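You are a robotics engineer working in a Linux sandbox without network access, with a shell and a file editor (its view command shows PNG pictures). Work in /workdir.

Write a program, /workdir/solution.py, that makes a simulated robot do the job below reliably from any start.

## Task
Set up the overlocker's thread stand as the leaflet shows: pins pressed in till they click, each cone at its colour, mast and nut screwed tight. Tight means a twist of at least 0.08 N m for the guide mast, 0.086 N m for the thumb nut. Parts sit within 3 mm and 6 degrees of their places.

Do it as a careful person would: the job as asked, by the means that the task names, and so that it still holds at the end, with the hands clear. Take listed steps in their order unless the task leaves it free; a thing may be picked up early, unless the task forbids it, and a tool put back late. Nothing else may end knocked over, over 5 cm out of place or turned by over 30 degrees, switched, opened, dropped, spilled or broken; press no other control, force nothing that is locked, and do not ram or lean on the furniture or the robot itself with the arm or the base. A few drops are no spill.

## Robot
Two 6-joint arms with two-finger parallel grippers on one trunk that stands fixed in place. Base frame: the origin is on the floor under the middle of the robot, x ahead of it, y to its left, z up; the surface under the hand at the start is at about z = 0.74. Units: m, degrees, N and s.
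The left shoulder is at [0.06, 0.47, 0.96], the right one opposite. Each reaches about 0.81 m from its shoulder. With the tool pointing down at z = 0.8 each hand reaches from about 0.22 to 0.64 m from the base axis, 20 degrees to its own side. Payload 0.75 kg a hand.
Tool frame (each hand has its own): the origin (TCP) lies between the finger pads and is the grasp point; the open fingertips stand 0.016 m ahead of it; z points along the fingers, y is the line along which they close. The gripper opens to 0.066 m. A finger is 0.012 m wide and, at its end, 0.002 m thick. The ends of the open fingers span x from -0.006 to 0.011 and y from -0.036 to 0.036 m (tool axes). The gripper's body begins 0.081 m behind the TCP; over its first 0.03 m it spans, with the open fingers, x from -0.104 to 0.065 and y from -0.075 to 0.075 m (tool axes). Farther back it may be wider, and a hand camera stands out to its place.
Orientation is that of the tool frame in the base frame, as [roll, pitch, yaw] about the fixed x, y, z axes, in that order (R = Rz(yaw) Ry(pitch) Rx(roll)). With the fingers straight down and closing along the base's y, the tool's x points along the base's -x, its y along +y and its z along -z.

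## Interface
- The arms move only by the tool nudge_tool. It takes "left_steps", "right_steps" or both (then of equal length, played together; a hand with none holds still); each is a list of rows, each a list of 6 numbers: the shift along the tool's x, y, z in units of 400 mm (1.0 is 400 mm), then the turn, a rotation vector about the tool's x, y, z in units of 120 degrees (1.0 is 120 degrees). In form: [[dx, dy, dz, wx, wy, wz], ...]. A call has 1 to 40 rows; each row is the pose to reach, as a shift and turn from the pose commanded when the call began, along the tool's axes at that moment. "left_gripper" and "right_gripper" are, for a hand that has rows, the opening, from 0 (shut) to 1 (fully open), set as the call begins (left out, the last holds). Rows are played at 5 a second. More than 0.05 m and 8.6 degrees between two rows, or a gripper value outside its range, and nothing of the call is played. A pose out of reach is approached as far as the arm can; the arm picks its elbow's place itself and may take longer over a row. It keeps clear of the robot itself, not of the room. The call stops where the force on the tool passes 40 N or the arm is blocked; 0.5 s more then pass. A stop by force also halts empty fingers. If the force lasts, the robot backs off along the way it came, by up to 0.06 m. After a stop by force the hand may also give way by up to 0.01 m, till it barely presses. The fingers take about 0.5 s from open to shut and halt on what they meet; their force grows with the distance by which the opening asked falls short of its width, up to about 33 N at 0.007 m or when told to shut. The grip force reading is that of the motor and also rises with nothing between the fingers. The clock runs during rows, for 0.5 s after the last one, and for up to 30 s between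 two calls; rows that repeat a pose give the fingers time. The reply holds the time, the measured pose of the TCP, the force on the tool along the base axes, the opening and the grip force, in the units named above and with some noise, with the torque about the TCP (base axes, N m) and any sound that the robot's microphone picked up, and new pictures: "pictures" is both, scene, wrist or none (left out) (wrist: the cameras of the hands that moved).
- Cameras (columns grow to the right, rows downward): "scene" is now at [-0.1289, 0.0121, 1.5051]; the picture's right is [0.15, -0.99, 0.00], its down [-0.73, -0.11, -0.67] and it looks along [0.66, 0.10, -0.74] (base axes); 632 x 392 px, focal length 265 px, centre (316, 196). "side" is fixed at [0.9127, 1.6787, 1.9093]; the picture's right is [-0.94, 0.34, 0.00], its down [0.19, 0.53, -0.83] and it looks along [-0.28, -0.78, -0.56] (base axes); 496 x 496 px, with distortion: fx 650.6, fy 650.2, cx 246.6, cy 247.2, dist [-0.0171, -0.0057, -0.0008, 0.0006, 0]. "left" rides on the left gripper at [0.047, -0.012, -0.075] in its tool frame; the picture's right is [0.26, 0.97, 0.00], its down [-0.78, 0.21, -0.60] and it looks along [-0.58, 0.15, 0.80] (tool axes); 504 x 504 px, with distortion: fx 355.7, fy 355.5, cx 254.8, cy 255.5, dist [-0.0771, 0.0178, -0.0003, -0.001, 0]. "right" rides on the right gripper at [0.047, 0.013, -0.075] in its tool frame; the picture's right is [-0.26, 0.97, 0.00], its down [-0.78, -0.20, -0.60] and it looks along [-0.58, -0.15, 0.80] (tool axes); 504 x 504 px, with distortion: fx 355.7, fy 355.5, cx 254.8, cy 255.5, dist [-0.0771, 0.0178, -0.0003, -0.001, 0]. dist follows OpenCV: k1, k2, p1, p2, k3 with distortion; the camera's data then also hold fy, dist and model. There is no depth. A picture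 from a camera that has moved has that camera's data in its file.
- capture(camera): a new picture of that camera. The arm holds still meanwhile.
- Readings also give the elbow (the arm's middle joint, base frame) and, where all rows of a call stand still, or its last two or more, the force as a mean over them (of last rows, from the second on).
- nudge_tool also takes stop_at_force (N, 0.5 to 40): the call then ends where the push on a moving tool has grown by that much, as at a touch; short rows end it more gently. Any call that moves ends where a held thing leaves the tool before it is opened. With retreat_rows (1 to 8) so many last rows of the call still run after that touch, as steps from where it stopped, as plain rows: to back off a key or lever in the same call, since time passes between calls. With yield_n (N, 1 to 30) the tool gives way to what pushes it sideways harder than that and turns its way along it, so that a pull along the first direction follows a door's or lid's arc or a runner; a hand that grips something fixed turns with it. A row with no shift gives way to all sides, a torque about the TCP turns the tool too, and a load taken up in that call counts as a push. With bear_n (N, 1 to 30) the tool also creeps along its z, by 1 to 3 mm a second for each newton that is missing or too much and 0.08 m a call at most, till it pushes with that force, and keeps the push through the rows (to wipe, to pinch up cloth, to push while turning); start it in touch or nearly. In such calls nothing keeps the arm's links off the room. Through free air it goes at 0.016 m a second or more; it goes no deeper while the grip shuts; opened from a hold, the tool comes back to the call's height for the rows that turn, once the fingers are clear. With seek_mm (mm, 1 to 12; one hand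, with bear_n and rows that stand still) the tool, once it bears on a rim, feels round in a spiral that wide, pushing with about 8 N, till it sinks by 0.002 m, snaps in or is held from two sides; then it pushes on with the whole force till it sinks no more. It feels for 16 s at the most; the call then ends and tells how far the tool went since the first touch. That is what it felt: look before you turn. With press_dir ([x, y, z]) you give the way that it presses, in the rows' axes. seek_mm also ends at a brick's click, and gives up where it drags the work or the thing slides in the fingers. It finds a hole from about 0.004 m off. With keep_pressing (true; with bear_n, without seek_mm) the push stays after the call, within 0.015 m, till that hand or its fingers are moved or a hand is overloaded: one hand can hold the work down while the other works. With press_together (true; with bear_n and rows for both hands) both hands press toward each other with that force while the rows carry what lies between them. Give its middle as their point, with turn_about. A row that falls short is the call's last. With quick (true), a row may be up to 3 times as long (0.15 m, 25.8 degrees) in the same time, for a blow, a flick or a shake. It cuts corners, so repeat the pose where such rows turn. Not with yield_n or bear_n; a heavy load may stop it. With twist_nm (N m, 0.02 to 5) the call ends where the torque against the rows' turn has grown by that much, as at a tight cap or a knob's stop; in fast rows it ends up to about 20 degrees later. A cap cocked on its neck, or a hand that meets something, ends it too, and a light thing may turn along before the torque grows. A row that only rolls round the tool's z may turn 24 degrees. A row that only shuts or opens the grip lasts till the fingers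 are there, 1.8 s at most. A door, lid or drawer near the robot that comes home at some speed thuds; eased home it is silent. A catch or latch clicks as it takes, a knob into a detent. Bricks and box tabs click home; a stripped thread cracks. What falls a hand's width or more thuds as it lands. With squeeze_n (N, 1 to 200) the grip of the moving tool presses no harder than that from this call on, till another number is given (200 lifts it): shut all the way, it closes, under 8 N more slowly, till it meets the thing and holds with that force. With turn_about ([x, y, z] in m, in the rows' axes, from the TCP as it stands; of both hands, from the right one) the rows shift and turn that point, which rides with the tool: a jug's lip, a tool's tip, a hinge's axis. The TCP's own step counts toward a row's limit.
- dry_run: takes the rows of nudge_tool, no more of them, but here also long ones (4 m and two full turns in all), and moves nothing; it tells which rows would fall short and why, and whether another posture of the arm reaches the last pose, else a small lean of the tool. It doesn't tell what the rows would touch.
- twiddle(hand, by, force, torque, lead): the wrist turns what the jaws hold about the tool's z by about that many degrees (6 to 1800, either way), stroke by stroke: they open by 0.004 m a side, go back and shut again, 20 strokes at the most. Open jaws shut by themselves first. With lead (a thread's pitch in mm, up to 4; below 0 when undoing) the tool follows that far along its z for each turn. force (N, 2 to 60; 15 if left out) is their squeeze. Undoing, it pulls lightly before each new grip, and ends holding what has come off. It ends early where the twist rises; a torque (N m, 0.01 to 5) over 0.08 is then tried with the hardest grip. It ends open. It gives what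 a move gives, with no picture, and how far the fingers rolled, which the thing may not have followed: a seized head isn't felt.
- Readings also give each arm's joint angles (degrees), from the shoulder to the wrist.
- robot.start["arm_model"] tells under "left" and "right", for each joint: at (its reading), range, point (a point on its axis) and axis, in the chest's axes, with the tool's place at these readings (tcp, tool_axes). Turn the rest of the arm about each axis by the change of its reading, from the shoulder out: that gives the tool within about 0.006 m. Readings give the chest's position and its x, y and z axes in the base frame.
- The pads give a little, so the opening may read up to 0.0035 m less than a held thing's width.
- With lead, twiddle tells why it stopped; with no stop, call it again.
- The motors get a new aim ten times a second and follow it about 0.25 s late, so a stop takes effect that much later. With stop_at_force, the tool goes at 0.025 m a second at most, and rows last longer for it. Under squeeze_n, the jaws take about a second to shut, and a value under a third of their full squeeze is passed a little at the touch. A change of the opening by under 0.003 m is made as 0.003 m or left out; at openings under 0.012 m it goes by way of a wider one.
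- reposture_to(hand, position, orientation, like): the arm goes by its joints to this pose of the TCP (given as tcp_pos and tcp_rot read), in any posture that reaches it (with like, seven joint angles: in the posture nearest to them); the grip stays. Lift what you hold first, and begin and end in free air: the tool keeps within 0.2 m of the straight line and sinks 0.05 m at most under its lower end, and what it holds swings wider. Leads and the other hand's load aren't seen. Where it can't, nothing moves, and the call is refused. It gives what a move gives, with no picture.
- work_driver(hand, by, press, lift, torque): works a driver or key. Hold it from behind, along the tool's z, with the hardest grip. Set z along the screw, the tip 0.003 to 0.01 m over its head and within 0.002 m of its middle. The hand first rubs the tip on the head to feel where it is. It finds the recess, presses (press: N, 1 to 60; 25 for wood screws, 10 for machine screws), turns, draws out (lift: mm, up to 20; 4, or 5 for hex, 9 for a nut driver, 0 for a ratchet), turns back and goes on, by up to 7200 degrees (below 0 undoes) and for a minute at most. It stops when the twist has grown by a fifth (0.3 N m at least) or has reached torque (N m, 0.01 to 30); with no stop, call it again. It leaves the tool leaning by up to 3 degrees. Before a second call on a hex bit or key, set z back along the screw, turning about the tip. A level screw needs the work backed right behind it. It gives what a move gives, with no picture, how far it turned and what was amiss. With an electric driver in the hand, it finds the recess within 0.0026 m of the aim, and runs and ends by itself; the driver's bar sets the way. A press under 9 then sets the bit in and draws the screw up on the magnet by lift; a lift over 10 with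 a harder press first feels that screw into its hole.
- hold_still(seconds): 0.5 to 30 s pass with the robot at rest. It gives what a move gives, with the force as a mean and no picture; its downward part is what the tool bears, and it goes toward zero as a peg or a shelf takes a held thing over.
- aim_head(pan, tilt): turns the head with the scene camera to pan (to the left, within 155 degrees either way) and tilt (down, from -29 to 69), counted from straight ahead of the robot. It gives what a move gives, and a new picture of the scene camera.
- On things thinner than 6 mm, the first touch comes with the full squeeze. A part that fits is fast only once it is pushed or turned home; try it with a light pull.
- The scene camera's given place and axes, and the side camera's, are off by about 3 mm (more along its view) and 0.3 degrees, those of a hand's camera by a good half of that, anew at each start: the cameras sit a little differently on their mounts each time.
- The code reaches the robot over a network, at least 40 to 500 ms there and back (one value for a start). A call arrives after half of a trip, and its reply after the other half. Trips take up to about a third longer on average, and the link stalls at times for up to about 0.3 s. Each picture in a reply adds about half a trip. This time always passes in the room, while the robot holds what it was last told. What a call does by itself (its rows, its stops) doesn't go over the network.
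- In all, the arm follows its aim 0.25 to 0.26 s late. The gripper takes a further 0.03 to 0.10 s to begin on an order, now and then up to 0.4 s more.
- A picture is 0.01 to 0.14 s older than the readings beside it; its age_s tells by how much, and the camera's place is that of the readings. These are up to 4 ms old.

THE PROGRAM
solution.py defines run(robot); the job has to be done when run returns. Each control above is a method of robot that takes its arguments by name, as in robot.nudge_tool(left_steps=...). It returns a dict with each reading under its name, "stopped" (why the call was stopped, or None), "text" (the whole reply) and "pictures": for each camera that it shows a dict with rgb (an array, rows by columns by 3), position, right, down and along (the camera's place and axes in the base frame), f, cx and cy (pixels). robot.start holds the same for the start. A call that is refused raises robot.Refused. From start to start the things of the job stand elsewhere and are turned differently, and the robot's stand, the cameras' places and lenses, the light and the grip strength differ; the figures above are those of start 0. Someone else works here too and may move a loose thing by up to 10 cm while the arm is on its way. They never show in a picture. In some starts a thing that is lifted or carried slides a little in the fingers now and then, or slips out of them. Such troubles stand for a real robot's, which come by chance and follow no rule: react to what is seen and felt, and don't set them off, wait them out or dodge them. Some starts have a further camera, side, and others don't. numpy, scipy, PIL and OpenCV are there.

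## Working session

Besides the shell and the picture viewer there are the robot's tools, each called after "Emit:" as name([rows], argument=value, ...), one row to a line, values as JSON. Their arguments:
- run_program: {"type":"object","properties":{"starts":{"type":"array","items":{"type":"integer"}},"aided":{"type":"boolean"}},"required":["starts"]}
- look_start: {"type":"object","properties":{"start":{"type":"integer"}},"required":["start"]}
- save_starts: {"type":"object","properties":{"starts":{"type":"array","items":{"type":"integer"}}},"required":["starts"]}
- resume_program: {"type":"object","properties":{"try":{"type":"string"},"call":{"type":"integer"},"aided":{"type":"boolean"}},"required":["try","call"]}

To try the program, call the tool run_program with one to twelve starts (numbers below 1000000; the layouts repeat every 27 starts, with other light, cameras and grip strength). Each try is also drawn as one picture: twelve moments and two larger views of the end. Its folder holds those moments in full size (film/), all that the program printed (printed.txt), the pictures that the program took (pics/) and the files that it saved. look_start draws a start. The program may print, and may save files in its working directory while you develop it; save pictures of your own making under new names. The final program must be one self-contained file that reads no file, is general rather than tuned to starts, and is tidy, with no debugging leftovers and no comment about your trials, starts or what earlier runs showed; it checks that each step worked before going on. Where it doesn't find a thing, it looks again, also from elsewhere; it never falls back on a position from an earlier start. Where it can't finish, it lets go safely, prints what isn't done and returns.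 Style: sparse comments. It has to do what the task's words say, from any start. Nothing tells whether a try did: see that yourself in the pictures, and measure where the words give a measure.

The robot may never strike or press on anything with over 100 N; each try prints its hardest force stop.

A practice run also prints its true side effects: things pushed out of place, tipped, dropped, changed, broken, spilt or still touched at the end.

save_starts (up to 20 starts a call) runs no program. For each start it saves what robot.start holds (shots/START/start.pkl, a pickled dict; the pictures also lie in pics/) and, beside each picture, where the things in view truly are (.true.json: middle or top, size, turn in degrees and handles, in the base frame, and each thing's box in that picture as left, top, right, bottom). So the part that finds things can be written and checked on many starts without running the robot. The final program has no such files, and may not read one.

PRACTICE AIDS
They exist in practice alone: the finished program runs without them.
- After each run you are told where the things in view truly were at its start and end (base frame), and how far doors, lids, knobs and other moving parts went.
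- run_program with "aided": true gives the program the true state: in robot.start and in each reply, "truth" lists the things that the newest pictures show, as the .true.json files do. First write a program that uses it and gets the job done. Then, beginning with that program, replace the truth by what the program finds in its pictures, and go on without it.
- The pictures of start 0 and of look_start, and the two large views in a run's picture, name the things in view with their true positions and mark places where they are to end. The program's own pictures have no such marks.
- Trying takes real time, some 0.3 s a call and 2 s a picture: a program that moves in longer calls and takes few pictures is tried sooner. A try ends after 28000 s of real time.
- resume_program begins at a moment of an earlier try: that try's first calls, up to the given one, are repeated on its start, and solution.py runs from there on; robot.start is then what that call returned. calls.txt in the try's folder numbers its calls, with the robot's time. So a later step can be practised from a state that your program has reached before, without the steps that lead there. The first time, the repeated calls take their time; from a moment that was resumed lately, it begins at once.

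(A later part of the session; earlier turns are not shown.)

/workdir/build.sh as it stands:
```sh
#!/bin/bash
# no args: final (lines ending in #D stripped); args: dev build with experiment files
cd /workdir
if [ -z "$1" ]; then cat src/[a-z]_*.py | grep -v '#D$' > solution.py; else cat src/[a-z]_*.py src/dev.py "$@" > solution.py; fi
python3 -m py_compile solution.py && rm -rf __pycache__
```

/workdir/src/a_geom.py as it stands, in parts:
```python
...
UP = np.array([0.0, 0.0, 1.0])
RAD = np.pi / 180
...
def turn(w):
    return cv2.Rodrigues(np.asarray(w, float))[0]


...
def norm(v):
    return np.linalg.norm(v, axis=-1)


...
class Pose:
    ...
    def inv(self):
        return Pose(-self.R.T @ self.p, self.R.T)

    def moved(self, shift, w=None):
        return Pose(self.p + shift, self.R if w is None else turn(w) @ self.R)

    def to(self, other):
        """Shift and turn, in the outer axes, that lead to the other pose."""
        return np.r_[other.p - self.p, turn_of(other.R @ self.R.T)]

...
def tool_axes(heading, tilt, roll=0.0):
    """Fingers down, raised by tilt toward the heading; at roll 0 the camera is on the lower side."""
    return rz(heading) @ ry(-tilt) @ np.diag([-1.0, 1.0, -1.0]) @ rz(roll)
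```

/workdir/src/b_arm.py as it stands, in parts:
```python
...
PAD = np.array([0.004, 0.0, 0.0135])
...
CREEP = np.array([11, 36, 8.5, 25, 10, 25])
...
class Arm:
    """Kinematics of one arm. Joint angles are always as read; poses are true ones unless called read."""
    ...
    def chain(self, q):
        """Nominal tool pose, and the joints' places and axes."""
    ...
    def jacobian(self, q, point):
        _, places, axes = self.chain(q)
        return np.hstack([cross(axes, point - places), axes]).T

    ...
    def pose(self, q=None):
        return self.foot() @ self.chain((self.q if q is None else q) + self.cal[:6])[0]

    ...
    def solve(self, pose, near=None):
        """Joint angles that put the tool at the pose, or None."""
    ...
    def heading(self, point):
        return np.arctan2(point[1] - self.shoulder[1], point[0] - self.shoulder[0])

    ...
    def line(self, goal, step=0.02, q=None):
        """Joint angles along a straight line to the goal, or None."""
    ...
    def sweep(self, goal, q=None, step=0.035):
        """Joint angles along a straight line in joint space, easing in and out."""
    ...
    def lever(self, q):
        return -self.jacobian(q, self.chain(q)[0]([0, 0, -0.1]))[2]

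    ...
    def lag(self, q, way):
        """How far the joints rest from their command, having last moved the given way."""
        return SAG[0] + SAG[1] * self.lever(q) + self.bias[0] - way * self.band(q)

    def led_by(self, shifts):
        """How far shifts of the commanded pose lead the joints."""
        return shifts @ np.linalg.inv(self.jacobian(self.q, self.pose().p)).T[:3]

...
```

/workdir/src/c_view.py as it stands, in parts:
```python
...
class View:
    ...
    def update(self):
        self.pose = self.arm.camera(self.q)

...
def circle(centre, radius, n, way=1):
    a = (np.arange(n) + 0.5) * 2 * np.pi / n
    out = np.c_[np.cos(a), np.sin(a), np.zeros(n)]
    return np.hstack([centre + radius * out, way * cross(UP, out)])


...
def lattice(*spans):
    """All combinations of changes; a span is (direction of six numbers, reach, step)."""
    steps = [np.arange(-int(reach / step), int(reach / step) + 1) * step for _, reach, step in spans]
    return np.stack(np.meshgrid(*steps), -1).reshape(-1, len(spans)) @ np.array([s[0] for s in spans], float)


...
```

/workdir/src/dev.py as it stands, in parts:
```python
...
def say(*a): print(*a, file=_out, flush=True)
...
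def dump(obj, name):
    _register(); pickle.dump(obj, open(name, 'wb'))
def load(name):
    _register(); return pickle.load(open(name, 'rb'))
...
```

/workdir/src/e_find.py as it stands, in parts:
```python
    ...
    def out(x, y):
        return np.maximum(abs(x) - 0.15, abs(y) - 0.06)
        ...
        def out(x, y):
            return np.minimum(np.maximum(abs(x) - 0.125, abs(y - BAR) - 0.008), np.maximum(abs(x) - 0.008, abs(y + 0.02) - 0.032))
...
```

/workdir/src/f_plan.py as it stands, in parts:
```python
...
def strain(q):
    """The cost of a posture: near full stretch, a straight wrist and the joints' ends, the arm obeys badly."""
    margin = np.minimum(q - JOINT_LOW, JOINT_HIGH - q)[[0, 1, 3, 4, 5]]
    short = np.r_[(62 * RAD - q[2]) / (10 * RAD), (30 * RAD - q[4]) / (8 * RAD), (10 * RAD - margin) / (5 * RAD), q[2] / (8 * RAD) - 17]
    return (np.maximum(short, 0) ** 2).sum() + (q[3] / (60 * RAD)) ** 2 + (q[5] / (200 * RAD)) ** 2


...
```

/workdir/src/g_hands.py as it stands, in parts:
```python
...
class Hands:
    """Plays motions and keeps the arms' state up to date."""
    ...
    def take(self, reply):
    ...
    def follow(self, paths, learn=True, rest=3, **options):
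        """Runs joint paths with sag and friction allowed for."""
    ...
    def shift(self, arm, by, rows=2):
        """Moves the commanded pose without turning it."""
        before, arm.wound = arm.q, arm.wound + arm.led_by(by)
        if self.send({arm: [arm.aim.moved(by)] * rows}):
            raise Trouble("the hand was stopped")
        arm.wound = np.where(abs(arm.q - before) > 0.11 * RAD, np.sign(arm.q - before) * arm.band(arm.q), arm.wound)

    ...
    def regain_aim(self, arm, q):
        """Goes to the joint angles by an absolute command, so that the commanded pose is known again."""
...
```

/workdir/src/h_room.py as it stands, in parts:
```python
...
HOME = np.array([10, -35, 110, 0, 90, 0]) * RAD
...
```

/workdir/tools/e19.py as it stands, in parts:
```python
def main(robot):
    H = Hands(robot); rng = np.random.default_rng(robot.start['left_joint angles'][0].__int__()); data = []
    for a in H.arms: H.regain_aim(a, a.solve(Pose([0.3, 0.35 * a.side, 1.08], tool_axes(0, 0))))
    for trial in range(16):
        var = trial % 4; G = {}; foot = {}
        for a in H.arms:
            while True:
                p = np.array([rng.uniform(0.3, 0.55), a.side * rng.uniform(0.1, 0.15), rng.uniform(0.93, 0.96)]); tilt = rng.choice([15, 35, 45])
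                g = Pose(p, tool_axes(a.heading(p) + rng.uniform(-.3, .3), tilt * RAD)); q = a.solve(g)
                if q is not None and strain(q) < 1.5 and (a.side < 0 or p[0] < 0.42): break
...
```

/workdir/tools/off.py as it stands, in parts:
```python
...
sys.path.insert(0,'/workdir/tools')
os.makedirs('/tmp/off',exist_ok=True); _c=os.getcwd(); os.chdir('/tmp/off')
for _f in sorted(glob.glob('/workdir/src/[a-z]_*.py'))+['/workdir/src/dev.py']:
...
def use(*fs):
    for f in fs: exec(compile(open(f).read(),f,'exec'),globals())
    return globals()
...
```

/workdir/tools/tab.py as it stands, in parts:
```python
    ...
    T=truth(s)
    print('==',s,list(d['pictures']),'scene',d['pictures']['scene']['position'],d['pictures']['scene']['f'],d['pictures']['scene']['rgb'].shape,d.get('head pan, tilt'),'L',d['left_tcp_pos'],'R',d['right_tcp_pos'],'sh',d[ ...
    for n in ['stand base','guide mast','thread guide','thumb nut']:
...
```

```bash
cd /workdir; cat runs/050_start*/out.txt | cut -c1-420
```

```text
{} [ 45.  23.  90.  30.  41. -53.] 28 14.4/0.8 10.6/0.8 6.2/0.3 5.9/0.6 4.2/0.3 0.5/1.1 2.5/0.9 3.4/0.5 -0.2/2.5 0.5/0.5 0.4/0.5 0.3/0.9 0.3/0.4 -0.3/0.1 -0.4/0.3 -0.5/0.3 -1.5/0.9 -1.4/0.1 -1.7/0.1 -1.8/0.1 -2.0/0.3 -2.0/0.2 -2.1/0.3 -2.1/0.3 -2.3/0.4 -2.5/0.3 -2.5/0.2 -2.5/0.8
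{'rows': 2} [ 45.  23.  90.  30.  41. -53.] 30 12.1/1.0 8.2/1.3 6.2/1.3 6.2/1.8 4.9/0.6 3.6/0.6 2.8/0.6 2.3/0.2 2.0/0.2 1.9/0.3 -0.1/0.8 -1.0/0.7 -0.8/0.4 -0.7/0.5 -0.8/0.4 -0.8/0.3 -1.0/0.2 -1.2/0.2 -1.3/0.2 -1.6/0.1 -1.5/0.7 -1.8/0.2 -1.7/0.3 -1.8/0.2 -1.9/0.2 -2.1/0.4 -2.0/0.1 -2.4/0.2 -2.7/0.2 -2.6/0.1
{} [ 27.  17. 100.  14.  29. -22.] 49 13.6/1.0 10.4/0.3 7.5/0.4 3.9/0.8 5.9/0.1 5.5/0.7 3.3/0.8 2.4/0.5 1.4/0.7 1.5/0.1 1.4/0.1 1.6/0.7 1.2/0.3 1.8/0.5 2.2/0.8 1.9/0.5 2.0/0.4 2.0/0.4 1.8/0.3 1.6/0.6 1.2/0.4 1.8/0.4 2.4/0.6 1.1/0.6 0.3/1.1 0.2/0.2 0.2/0.4 -0.0/0.3 -0.2/0.3 -0.2/0.4 -0.3/0.2 -0.5/0.1 -0.8/0.1 -0.6/0.4 -0.8/0.4 -0.9/0.4 -1.3/0.2 -1.6/0.3 -1.5/0.4 -1.6/0.4 -1.7/0.3 -1.7/0.3 -1.7/0.2 -1.8/0.2 -1.7/0.3 -1
{'rows': 2} [ 27.  17. 100.  14.  29. -22.] 51 13.1/1.4 10.7/0.7 7.5/0.2 4.6/0.4 2.4/0.5 1.8/0.9 1.4/1.0 1.5/0.9 1.9/0.4 1.9/0.6 1.6/0.4 1.4/0.2 1.6/0.2 1.5/0.4 1.4/0.4 1.4/0.3 1.6/0.5 1.7/0.5 1.9/0.5 1.7/0.3 1.7/0.3 1.6/0.3 1.4/0.1 1.2/0.3 1.0/0.4 1.0/0.2 0.7/0.2 0.8/0.6 0.5/0.3 0.4/0.2 0.3/0.2 0.2/0.1 0.2/0.1 0.0/0.2 0.0/0.2 -0.0/0.3 -0.0/0.2 -0.2/0.4 -0.3/0.3 -0.4/0.3 -0.5/0.3 -0.6/0.2 -0.8/0.2 -1.0/0.3 -1.2/0.4 -
{} [28. 24. 89. -3. 32.  5.] 39 14.1/0.9 9.8/0.4 7.7/0.7 4.4/0.1 2.5/0.3 2.7/0.4 2.2/0.4 2.1/0.6 2.0/0.4 2.1/0.7 2.3/0.7 2.3/0.7 2.3/0.5 2.3/0.5 2.1/0.4 1.8/0.3 1.0/0.8 1.0/0.9 1.4/0.3 1.2/0.2 0.9/0.1 0.7/0.3 0.3/0.5 0.1/0.5 -0.1/0.1 -0.2/0.1 -1.0/0.4 -1.2/0.4 -1.1/0.5 -1.4/0.6 -1.7/0.5 -2.0/0.4 -2.0/0.4 -2.2/0.2 -2.3/0.3 -2.3/0.3 -2.5/0.3 -2.6/0.2 -2.6/0.4
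{'rows': 2} [28. 24. 89. -3. 32.  5.] 22 12.9/0.8 9.0/0.8 5.9/0.2 4.6/0.3 3.0/0.2 2.7/0.2 3.0/1.2 2.6/0.9 1.9/0.3 1.6/0.2 1.4/0.2 1.3/0.2 1.1/0.3 0.7/0.2 0.6/0.2 -0.1/0.3 -1.9/0.6 -1.4/0.3 -0.7/0.5 -0.5/0.6 -0.3/0.3 -0.1/0.4
{} [ 49.  17.  96. -13.  44.  30.] 45 14.5/1.8 11.7/1.0 8.0/0.7 4.9/1.2 3.6/0.4 1.7/0.3 1.6/0.5 1.0/0.3 0.7/0.6 2.2/1.2 2.1/0.1 2.0/0.3 2.3/1.2 1.9/0.8 1.9/0.5 1.9/0.4 1.8/0.4 1.8/0.1 1.6/0.2 1.4/0.1 1.0/0.2 0.7/0.2 0.6/0.1 0.5/0.0 0.4/0.2 0.3/0.0 0.1/0.1 0.1/0.7 -0.4/0.5 -0.5/0.6 -0.6/0.6 -0.8/0.5 -0.8/0.3 -1.0/0.1 -1.2/0.2 -1.2/0.7 -1.5/0.9 -1.6/0.8 -1.8/0.1 -1.8/0.2 -1.9/0.2 -2.1/0.1 -2.4/0.0 -2.3/0.5 -2.4/0.5
{'rows': 2} [ 49.  17.  96. -13.  44.  30.] 51 11.8/0.7 8.8/0.0 7.0/0.0 2.8/0.7 1.5/0.8 1.5/0.3 1.5/0.3 1.6/0.2 1.7/0.3 1.6/0.1 1.5/0.1 1.3/0.5 1.6/0.3 2.0/0.3 2.5/0.4 2.4/0.4 2.2/0.2 2.0/0.1 2.0/0.7 1.6/0.5 1.4/0.3 1.4/0.1 1.3/0.5 1.2/0.3 1.4/0.0 1.5/0.1 1.5/0.1 1.4/0.1 1.3/0.1 1.2/0.1 0.9/0.1 0.9/0.2 0.7/0.6 0.1/0.1 -0.1/0.1 -0.3/0.4 -0.6/0.4 -0.5/0.2 -0.4/0.6 -0.6/0.5 -1.1/0.2 -1.2/0.1 -1.2/0.1 -1.3/0.5 -1.3/0.6 -
{} [ 30.   1. 118.  17.  39. -37.] 51 12.2/0.4 9.4/0.2 5.7/0.7 3.7/0.4 2.4/0.5 2.2/0.5 2.3/1.0 1.9/0.4 1.8/0.2 1.8/0.6 1.7/0.6 1.5/0.4 1.4/0.3 1.4/0.3 1.0/0.6 0.9/0.4 1.1/1.3 1.0/0.4 1.0/0.7 0.8/0.8 1.1/0.7 1.0/0.4 1.0/0.4 1.6/0.3 1.7/0.4 1.8/0.2 1.7/0.1 2.0/0.9 1.3/0.8 1.2/0.1 1.0/0.2 1.2/0.8 1.0/0.2 0.9/0.1 0.8/0.2 0.8/0.1 0.8/0.6 0.6/0.5 0.5/0.4 0.1/0.1 -0.0/0.0 -0.1/0.6 -0.3/0.7 -0.9/0.3 -1.0/0.6 -1.1/0.3 -1.2/0.
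{'rows': 2} [ 30.   1. 118.  17.  39. -37.] 22 13.6/0.3 9.2/0.2 8.1/0.9 5.8/0.9 3.0/1.1 2.3/0.7 1.2/0.8 1.3/0.8 1.4/0.4 1.3/0.1 1.3/0.2 1.1/0.3 0.4/0.7 -0.6/0.9 -2.1/1.3 -1.9/0.2 -2.0/0.4 -2.1/0.1 -3.2/0.1 -3.2/0.1 -3.3/0.0 -3.7/0.1
{} [ 44.  46.  46. -13.  66.  33.] 37 14.1/0.2 13.8/0.7 11.0/0.4 8.5/0.4 4.7/0.2 3.6/0.5 1.5/0.3 1.6/0.2 1.2/0.2 0.3/0.7 0.7/0.5 1.2/0.5 1.3/0.3 1.6/0.7 1.7/0.6 1.7/0.5 2.1/0.4 2.2/0.2 2.3/0.1 2.2/0.2 0.8/1.0 1.1/0.2 1.3/0.7 1.3/0.1 1.5/0.4 1.7/0.4 1.6/0.3 1.3/0.3 1.4/0.1 1.7/0.6 1.7/0.6 1.9/0.4 2.0/0.4 0.4/0.8 -2.3/1.5 -2.6/0.1 -3.9/0.4
{'rows': 2} [ 44.  46.  46. -13.  66.  33.] 31 14.5/0.3 13.2/0.8 10.8/0.9 6.4/0.9 4.1/0.6 1.3/1.0 1.2/1.0 1.5/1.0 1.8/0.3 1.9/0.3 -0.7/0.2 -0.5/0.4 -0.6/0.4 -0.5/0.3 -0.2/0.4 0.2/0.3 0.4/0.4 0.4/0.4 0.6/0.4 1.0/0.4 1.3/0.5 1.6/0.6 2.2/0.1 3.2/0.1 0.3/0.4 0.1/0.4 0.2/0.3 0.4/0.5 0.5/0.5 0.8/0.4 1.0/0.5
{} [43. 23. 86. -9. 47. 20.] 35 12.5/1.0 9.4/0.2 6.4/1.2 3.3/0.6 2.4/0.2 1.2/0.1 1.1/0.8 0.8/0.3 -0.6/1.3 1.5/0.7 1.6/0.1 1.7/0.4 1.6/0.1 1.0/0.0 0.7/0.4 0.7/0.1 0.5/0.6 0.5/0.8 0.3/0.6 0.2/0.5 0.2/0.5 0.1/0.2 -0.0/0.5 -0.3/0.4 -0.4/0.4 -0.5/0.3 -0.6/0.3 -0.7/0.2 -0.7/0.2 -1.0/0.2 -1.1/0.2 -1.1/0.2 -1.1/0.2 -1.2/0.2 -1.2/0.2
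{'rows': 2} [43. 23. 86. -9. 47. 20.] 45 11.9/0.4 7.7/0.6 5.5/0.3 3.1/0.7 2.4/1.1 0.9/0.7 1.1/0.5 1.8/0.6 1.6/0.3 1.8/0.5 1.8/0.2 1.7/0.4 1.6/0.6 1.6/0.6 1.6/0.5 1.6/0.0 1.2/0.1 1.1/0.1 -0.2/0.4 -0.3/0.6 -0.3/0.3 -0.4/0.2 -0.4/0.2 -0.5/0.2 -0.7/0.6 -0.8/0.7 -0.9/0.6 -0.9/0.6 -1.1/0.2 -1.1/0.1 -1.2/0.2 -1.0/1.0 -1.1/0.5 -1.2/0.3 -1.2/0.4 -1.4/0.5 -1.5/0.4 -1.5/0.3 -1.7/0.3 -1.9/0.2 -1.8/0.5 -2.1/0.6 -2.2/0.5 -2.3/0.4 
{} [ 32.  33.  70.  14.  55. -34.] 30 12.8/1.0 7.4/0.6 6.2/0.6 4.7/1.1 3.0/1.1 2.6/1.2 1.5/0.7 1.4/0.7 1.3/0.6 2.6/0.9 1.6/0.5 1.5/0.5 1.5/0.4 1.3/0.1 -0.1/1.3 -0.7/1.0 -0.3/0.6 -0.5/0.5 -0.6/0.5 -0.7/0.3 -0.7/0.3 -0.7/0.3 -0.8/0.5 -0.8/0.6 -0.9/1.2 -1.1/0.3 -1.1/0.2 -1.0/0.5 -1.1/0.3 -0.8/0.7
{'rows': 2} [ 32.  33.  70.  14.  55. -34.] 51 12.3/0.6 8.1/0.8 5.2/1.0 3.9/0.5 1.6/0.6 1.5/0.4 1.4/0.4 1.9/0.2 1.9/0.3 1.9/0.3 1.8/0.2 1.6/0.3 1.6/0.0 1.6/0.0 1.5/0.0 1.3/0.4 1.5/0.4 2.5/1.0 2.2/0.7 1.1/0.4 1.5/0.5 1.7/0.4 1.7/0.2 1.7/0.1 1.4/0.3 1.2/0.2 1.0/0.3 0.7/0.3 0.9/0.3 0.7/0.6 0.6/0.3 0.7/0.3 0.5/0.3 -0.1/0.3 -0.1/0.4 -0.3/0.1 -0.5/0.1 -0.6/0.1 -0.7/0.1 -0.9/0.3 -1.0/0.1 -1.0/0.7 -1.1/0.4 -1.2/0.3 -1.3/0.4 
{} [ 40.  43.  55.  13.  49. -23.] 8 9.4/1.3 6.2/1.2 1.0/1.7 5.2/2.4 4.4/1.0 4.2/0.8 4.0/0.7 1.5/0.8
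{'rows': 2} [ 40.  43.  55.  13.  49. -23.] 26 11.4/0.7 8.6/0.9 6.4/0.2 6.4/0.5 3.4/0.5 3.1/0.5 1.9/0.5 1.4/0.5 1.2/1.0 4.3/1.8 -0.3/1.3 0.1/0.4 0.0/0.3 -0.1/0.2 -0.2/0.2 -0.4/0.2 -0.4/0.1 -0.7/0.2 -0.8/0.2 -1.2/0.2 -1.5/0.6 -1.7/0.2 -1.7/0.3 -1.8/0.2 -2.7/0.3 -5.1/1.2
{} [ 24.  21.  94.  33.  42. -60.] 36 13.7/1.3 9.7/1.8 5.8/1.1 3.8/0.9 3.6/1.5 3.5/0.9 2.6/1.3 1.5/0.7 1.6/0.4 1.6/0.5 1.5/0.7 1.7/0.6 1.7/0.2 1.7/0.1 1.4/0.3 1.4/0.3 1.2/0.3 1.1/0.3 1.1/0.3 1.0/0.2 0.9/0.2 0.9/0.5 0.8/0.4 0.6/0.3 0.5/0.2 0.5/0.0 0.6/0.3 0.5/0.2 0.3/0.3 0.2/0.3 0.1/1.2 -0.0/0.8 -0.4/0.6 -0.3/0.2 -0.3/0.3 -0.3/0.3
{'rows': 2} [ 24.  21.  94.  33.  42. -60.] 21 12.2/1.3 9.1/0.8 6.5/1.4 5.9/0.5 2.0/0.3 2.0/0.2 1.7/0.2 1.5/0.1 1.5/0.1 1.0/0.2 0.7/0.2 0.2/0.6 -0.1/0.7 -0.7/0.6 -0.9/0.5 -1.0/0.3 -1.3/0.3 -1.9/0.9 -2.1/0.9 -2.5/1.1 -4.0/1.4
```

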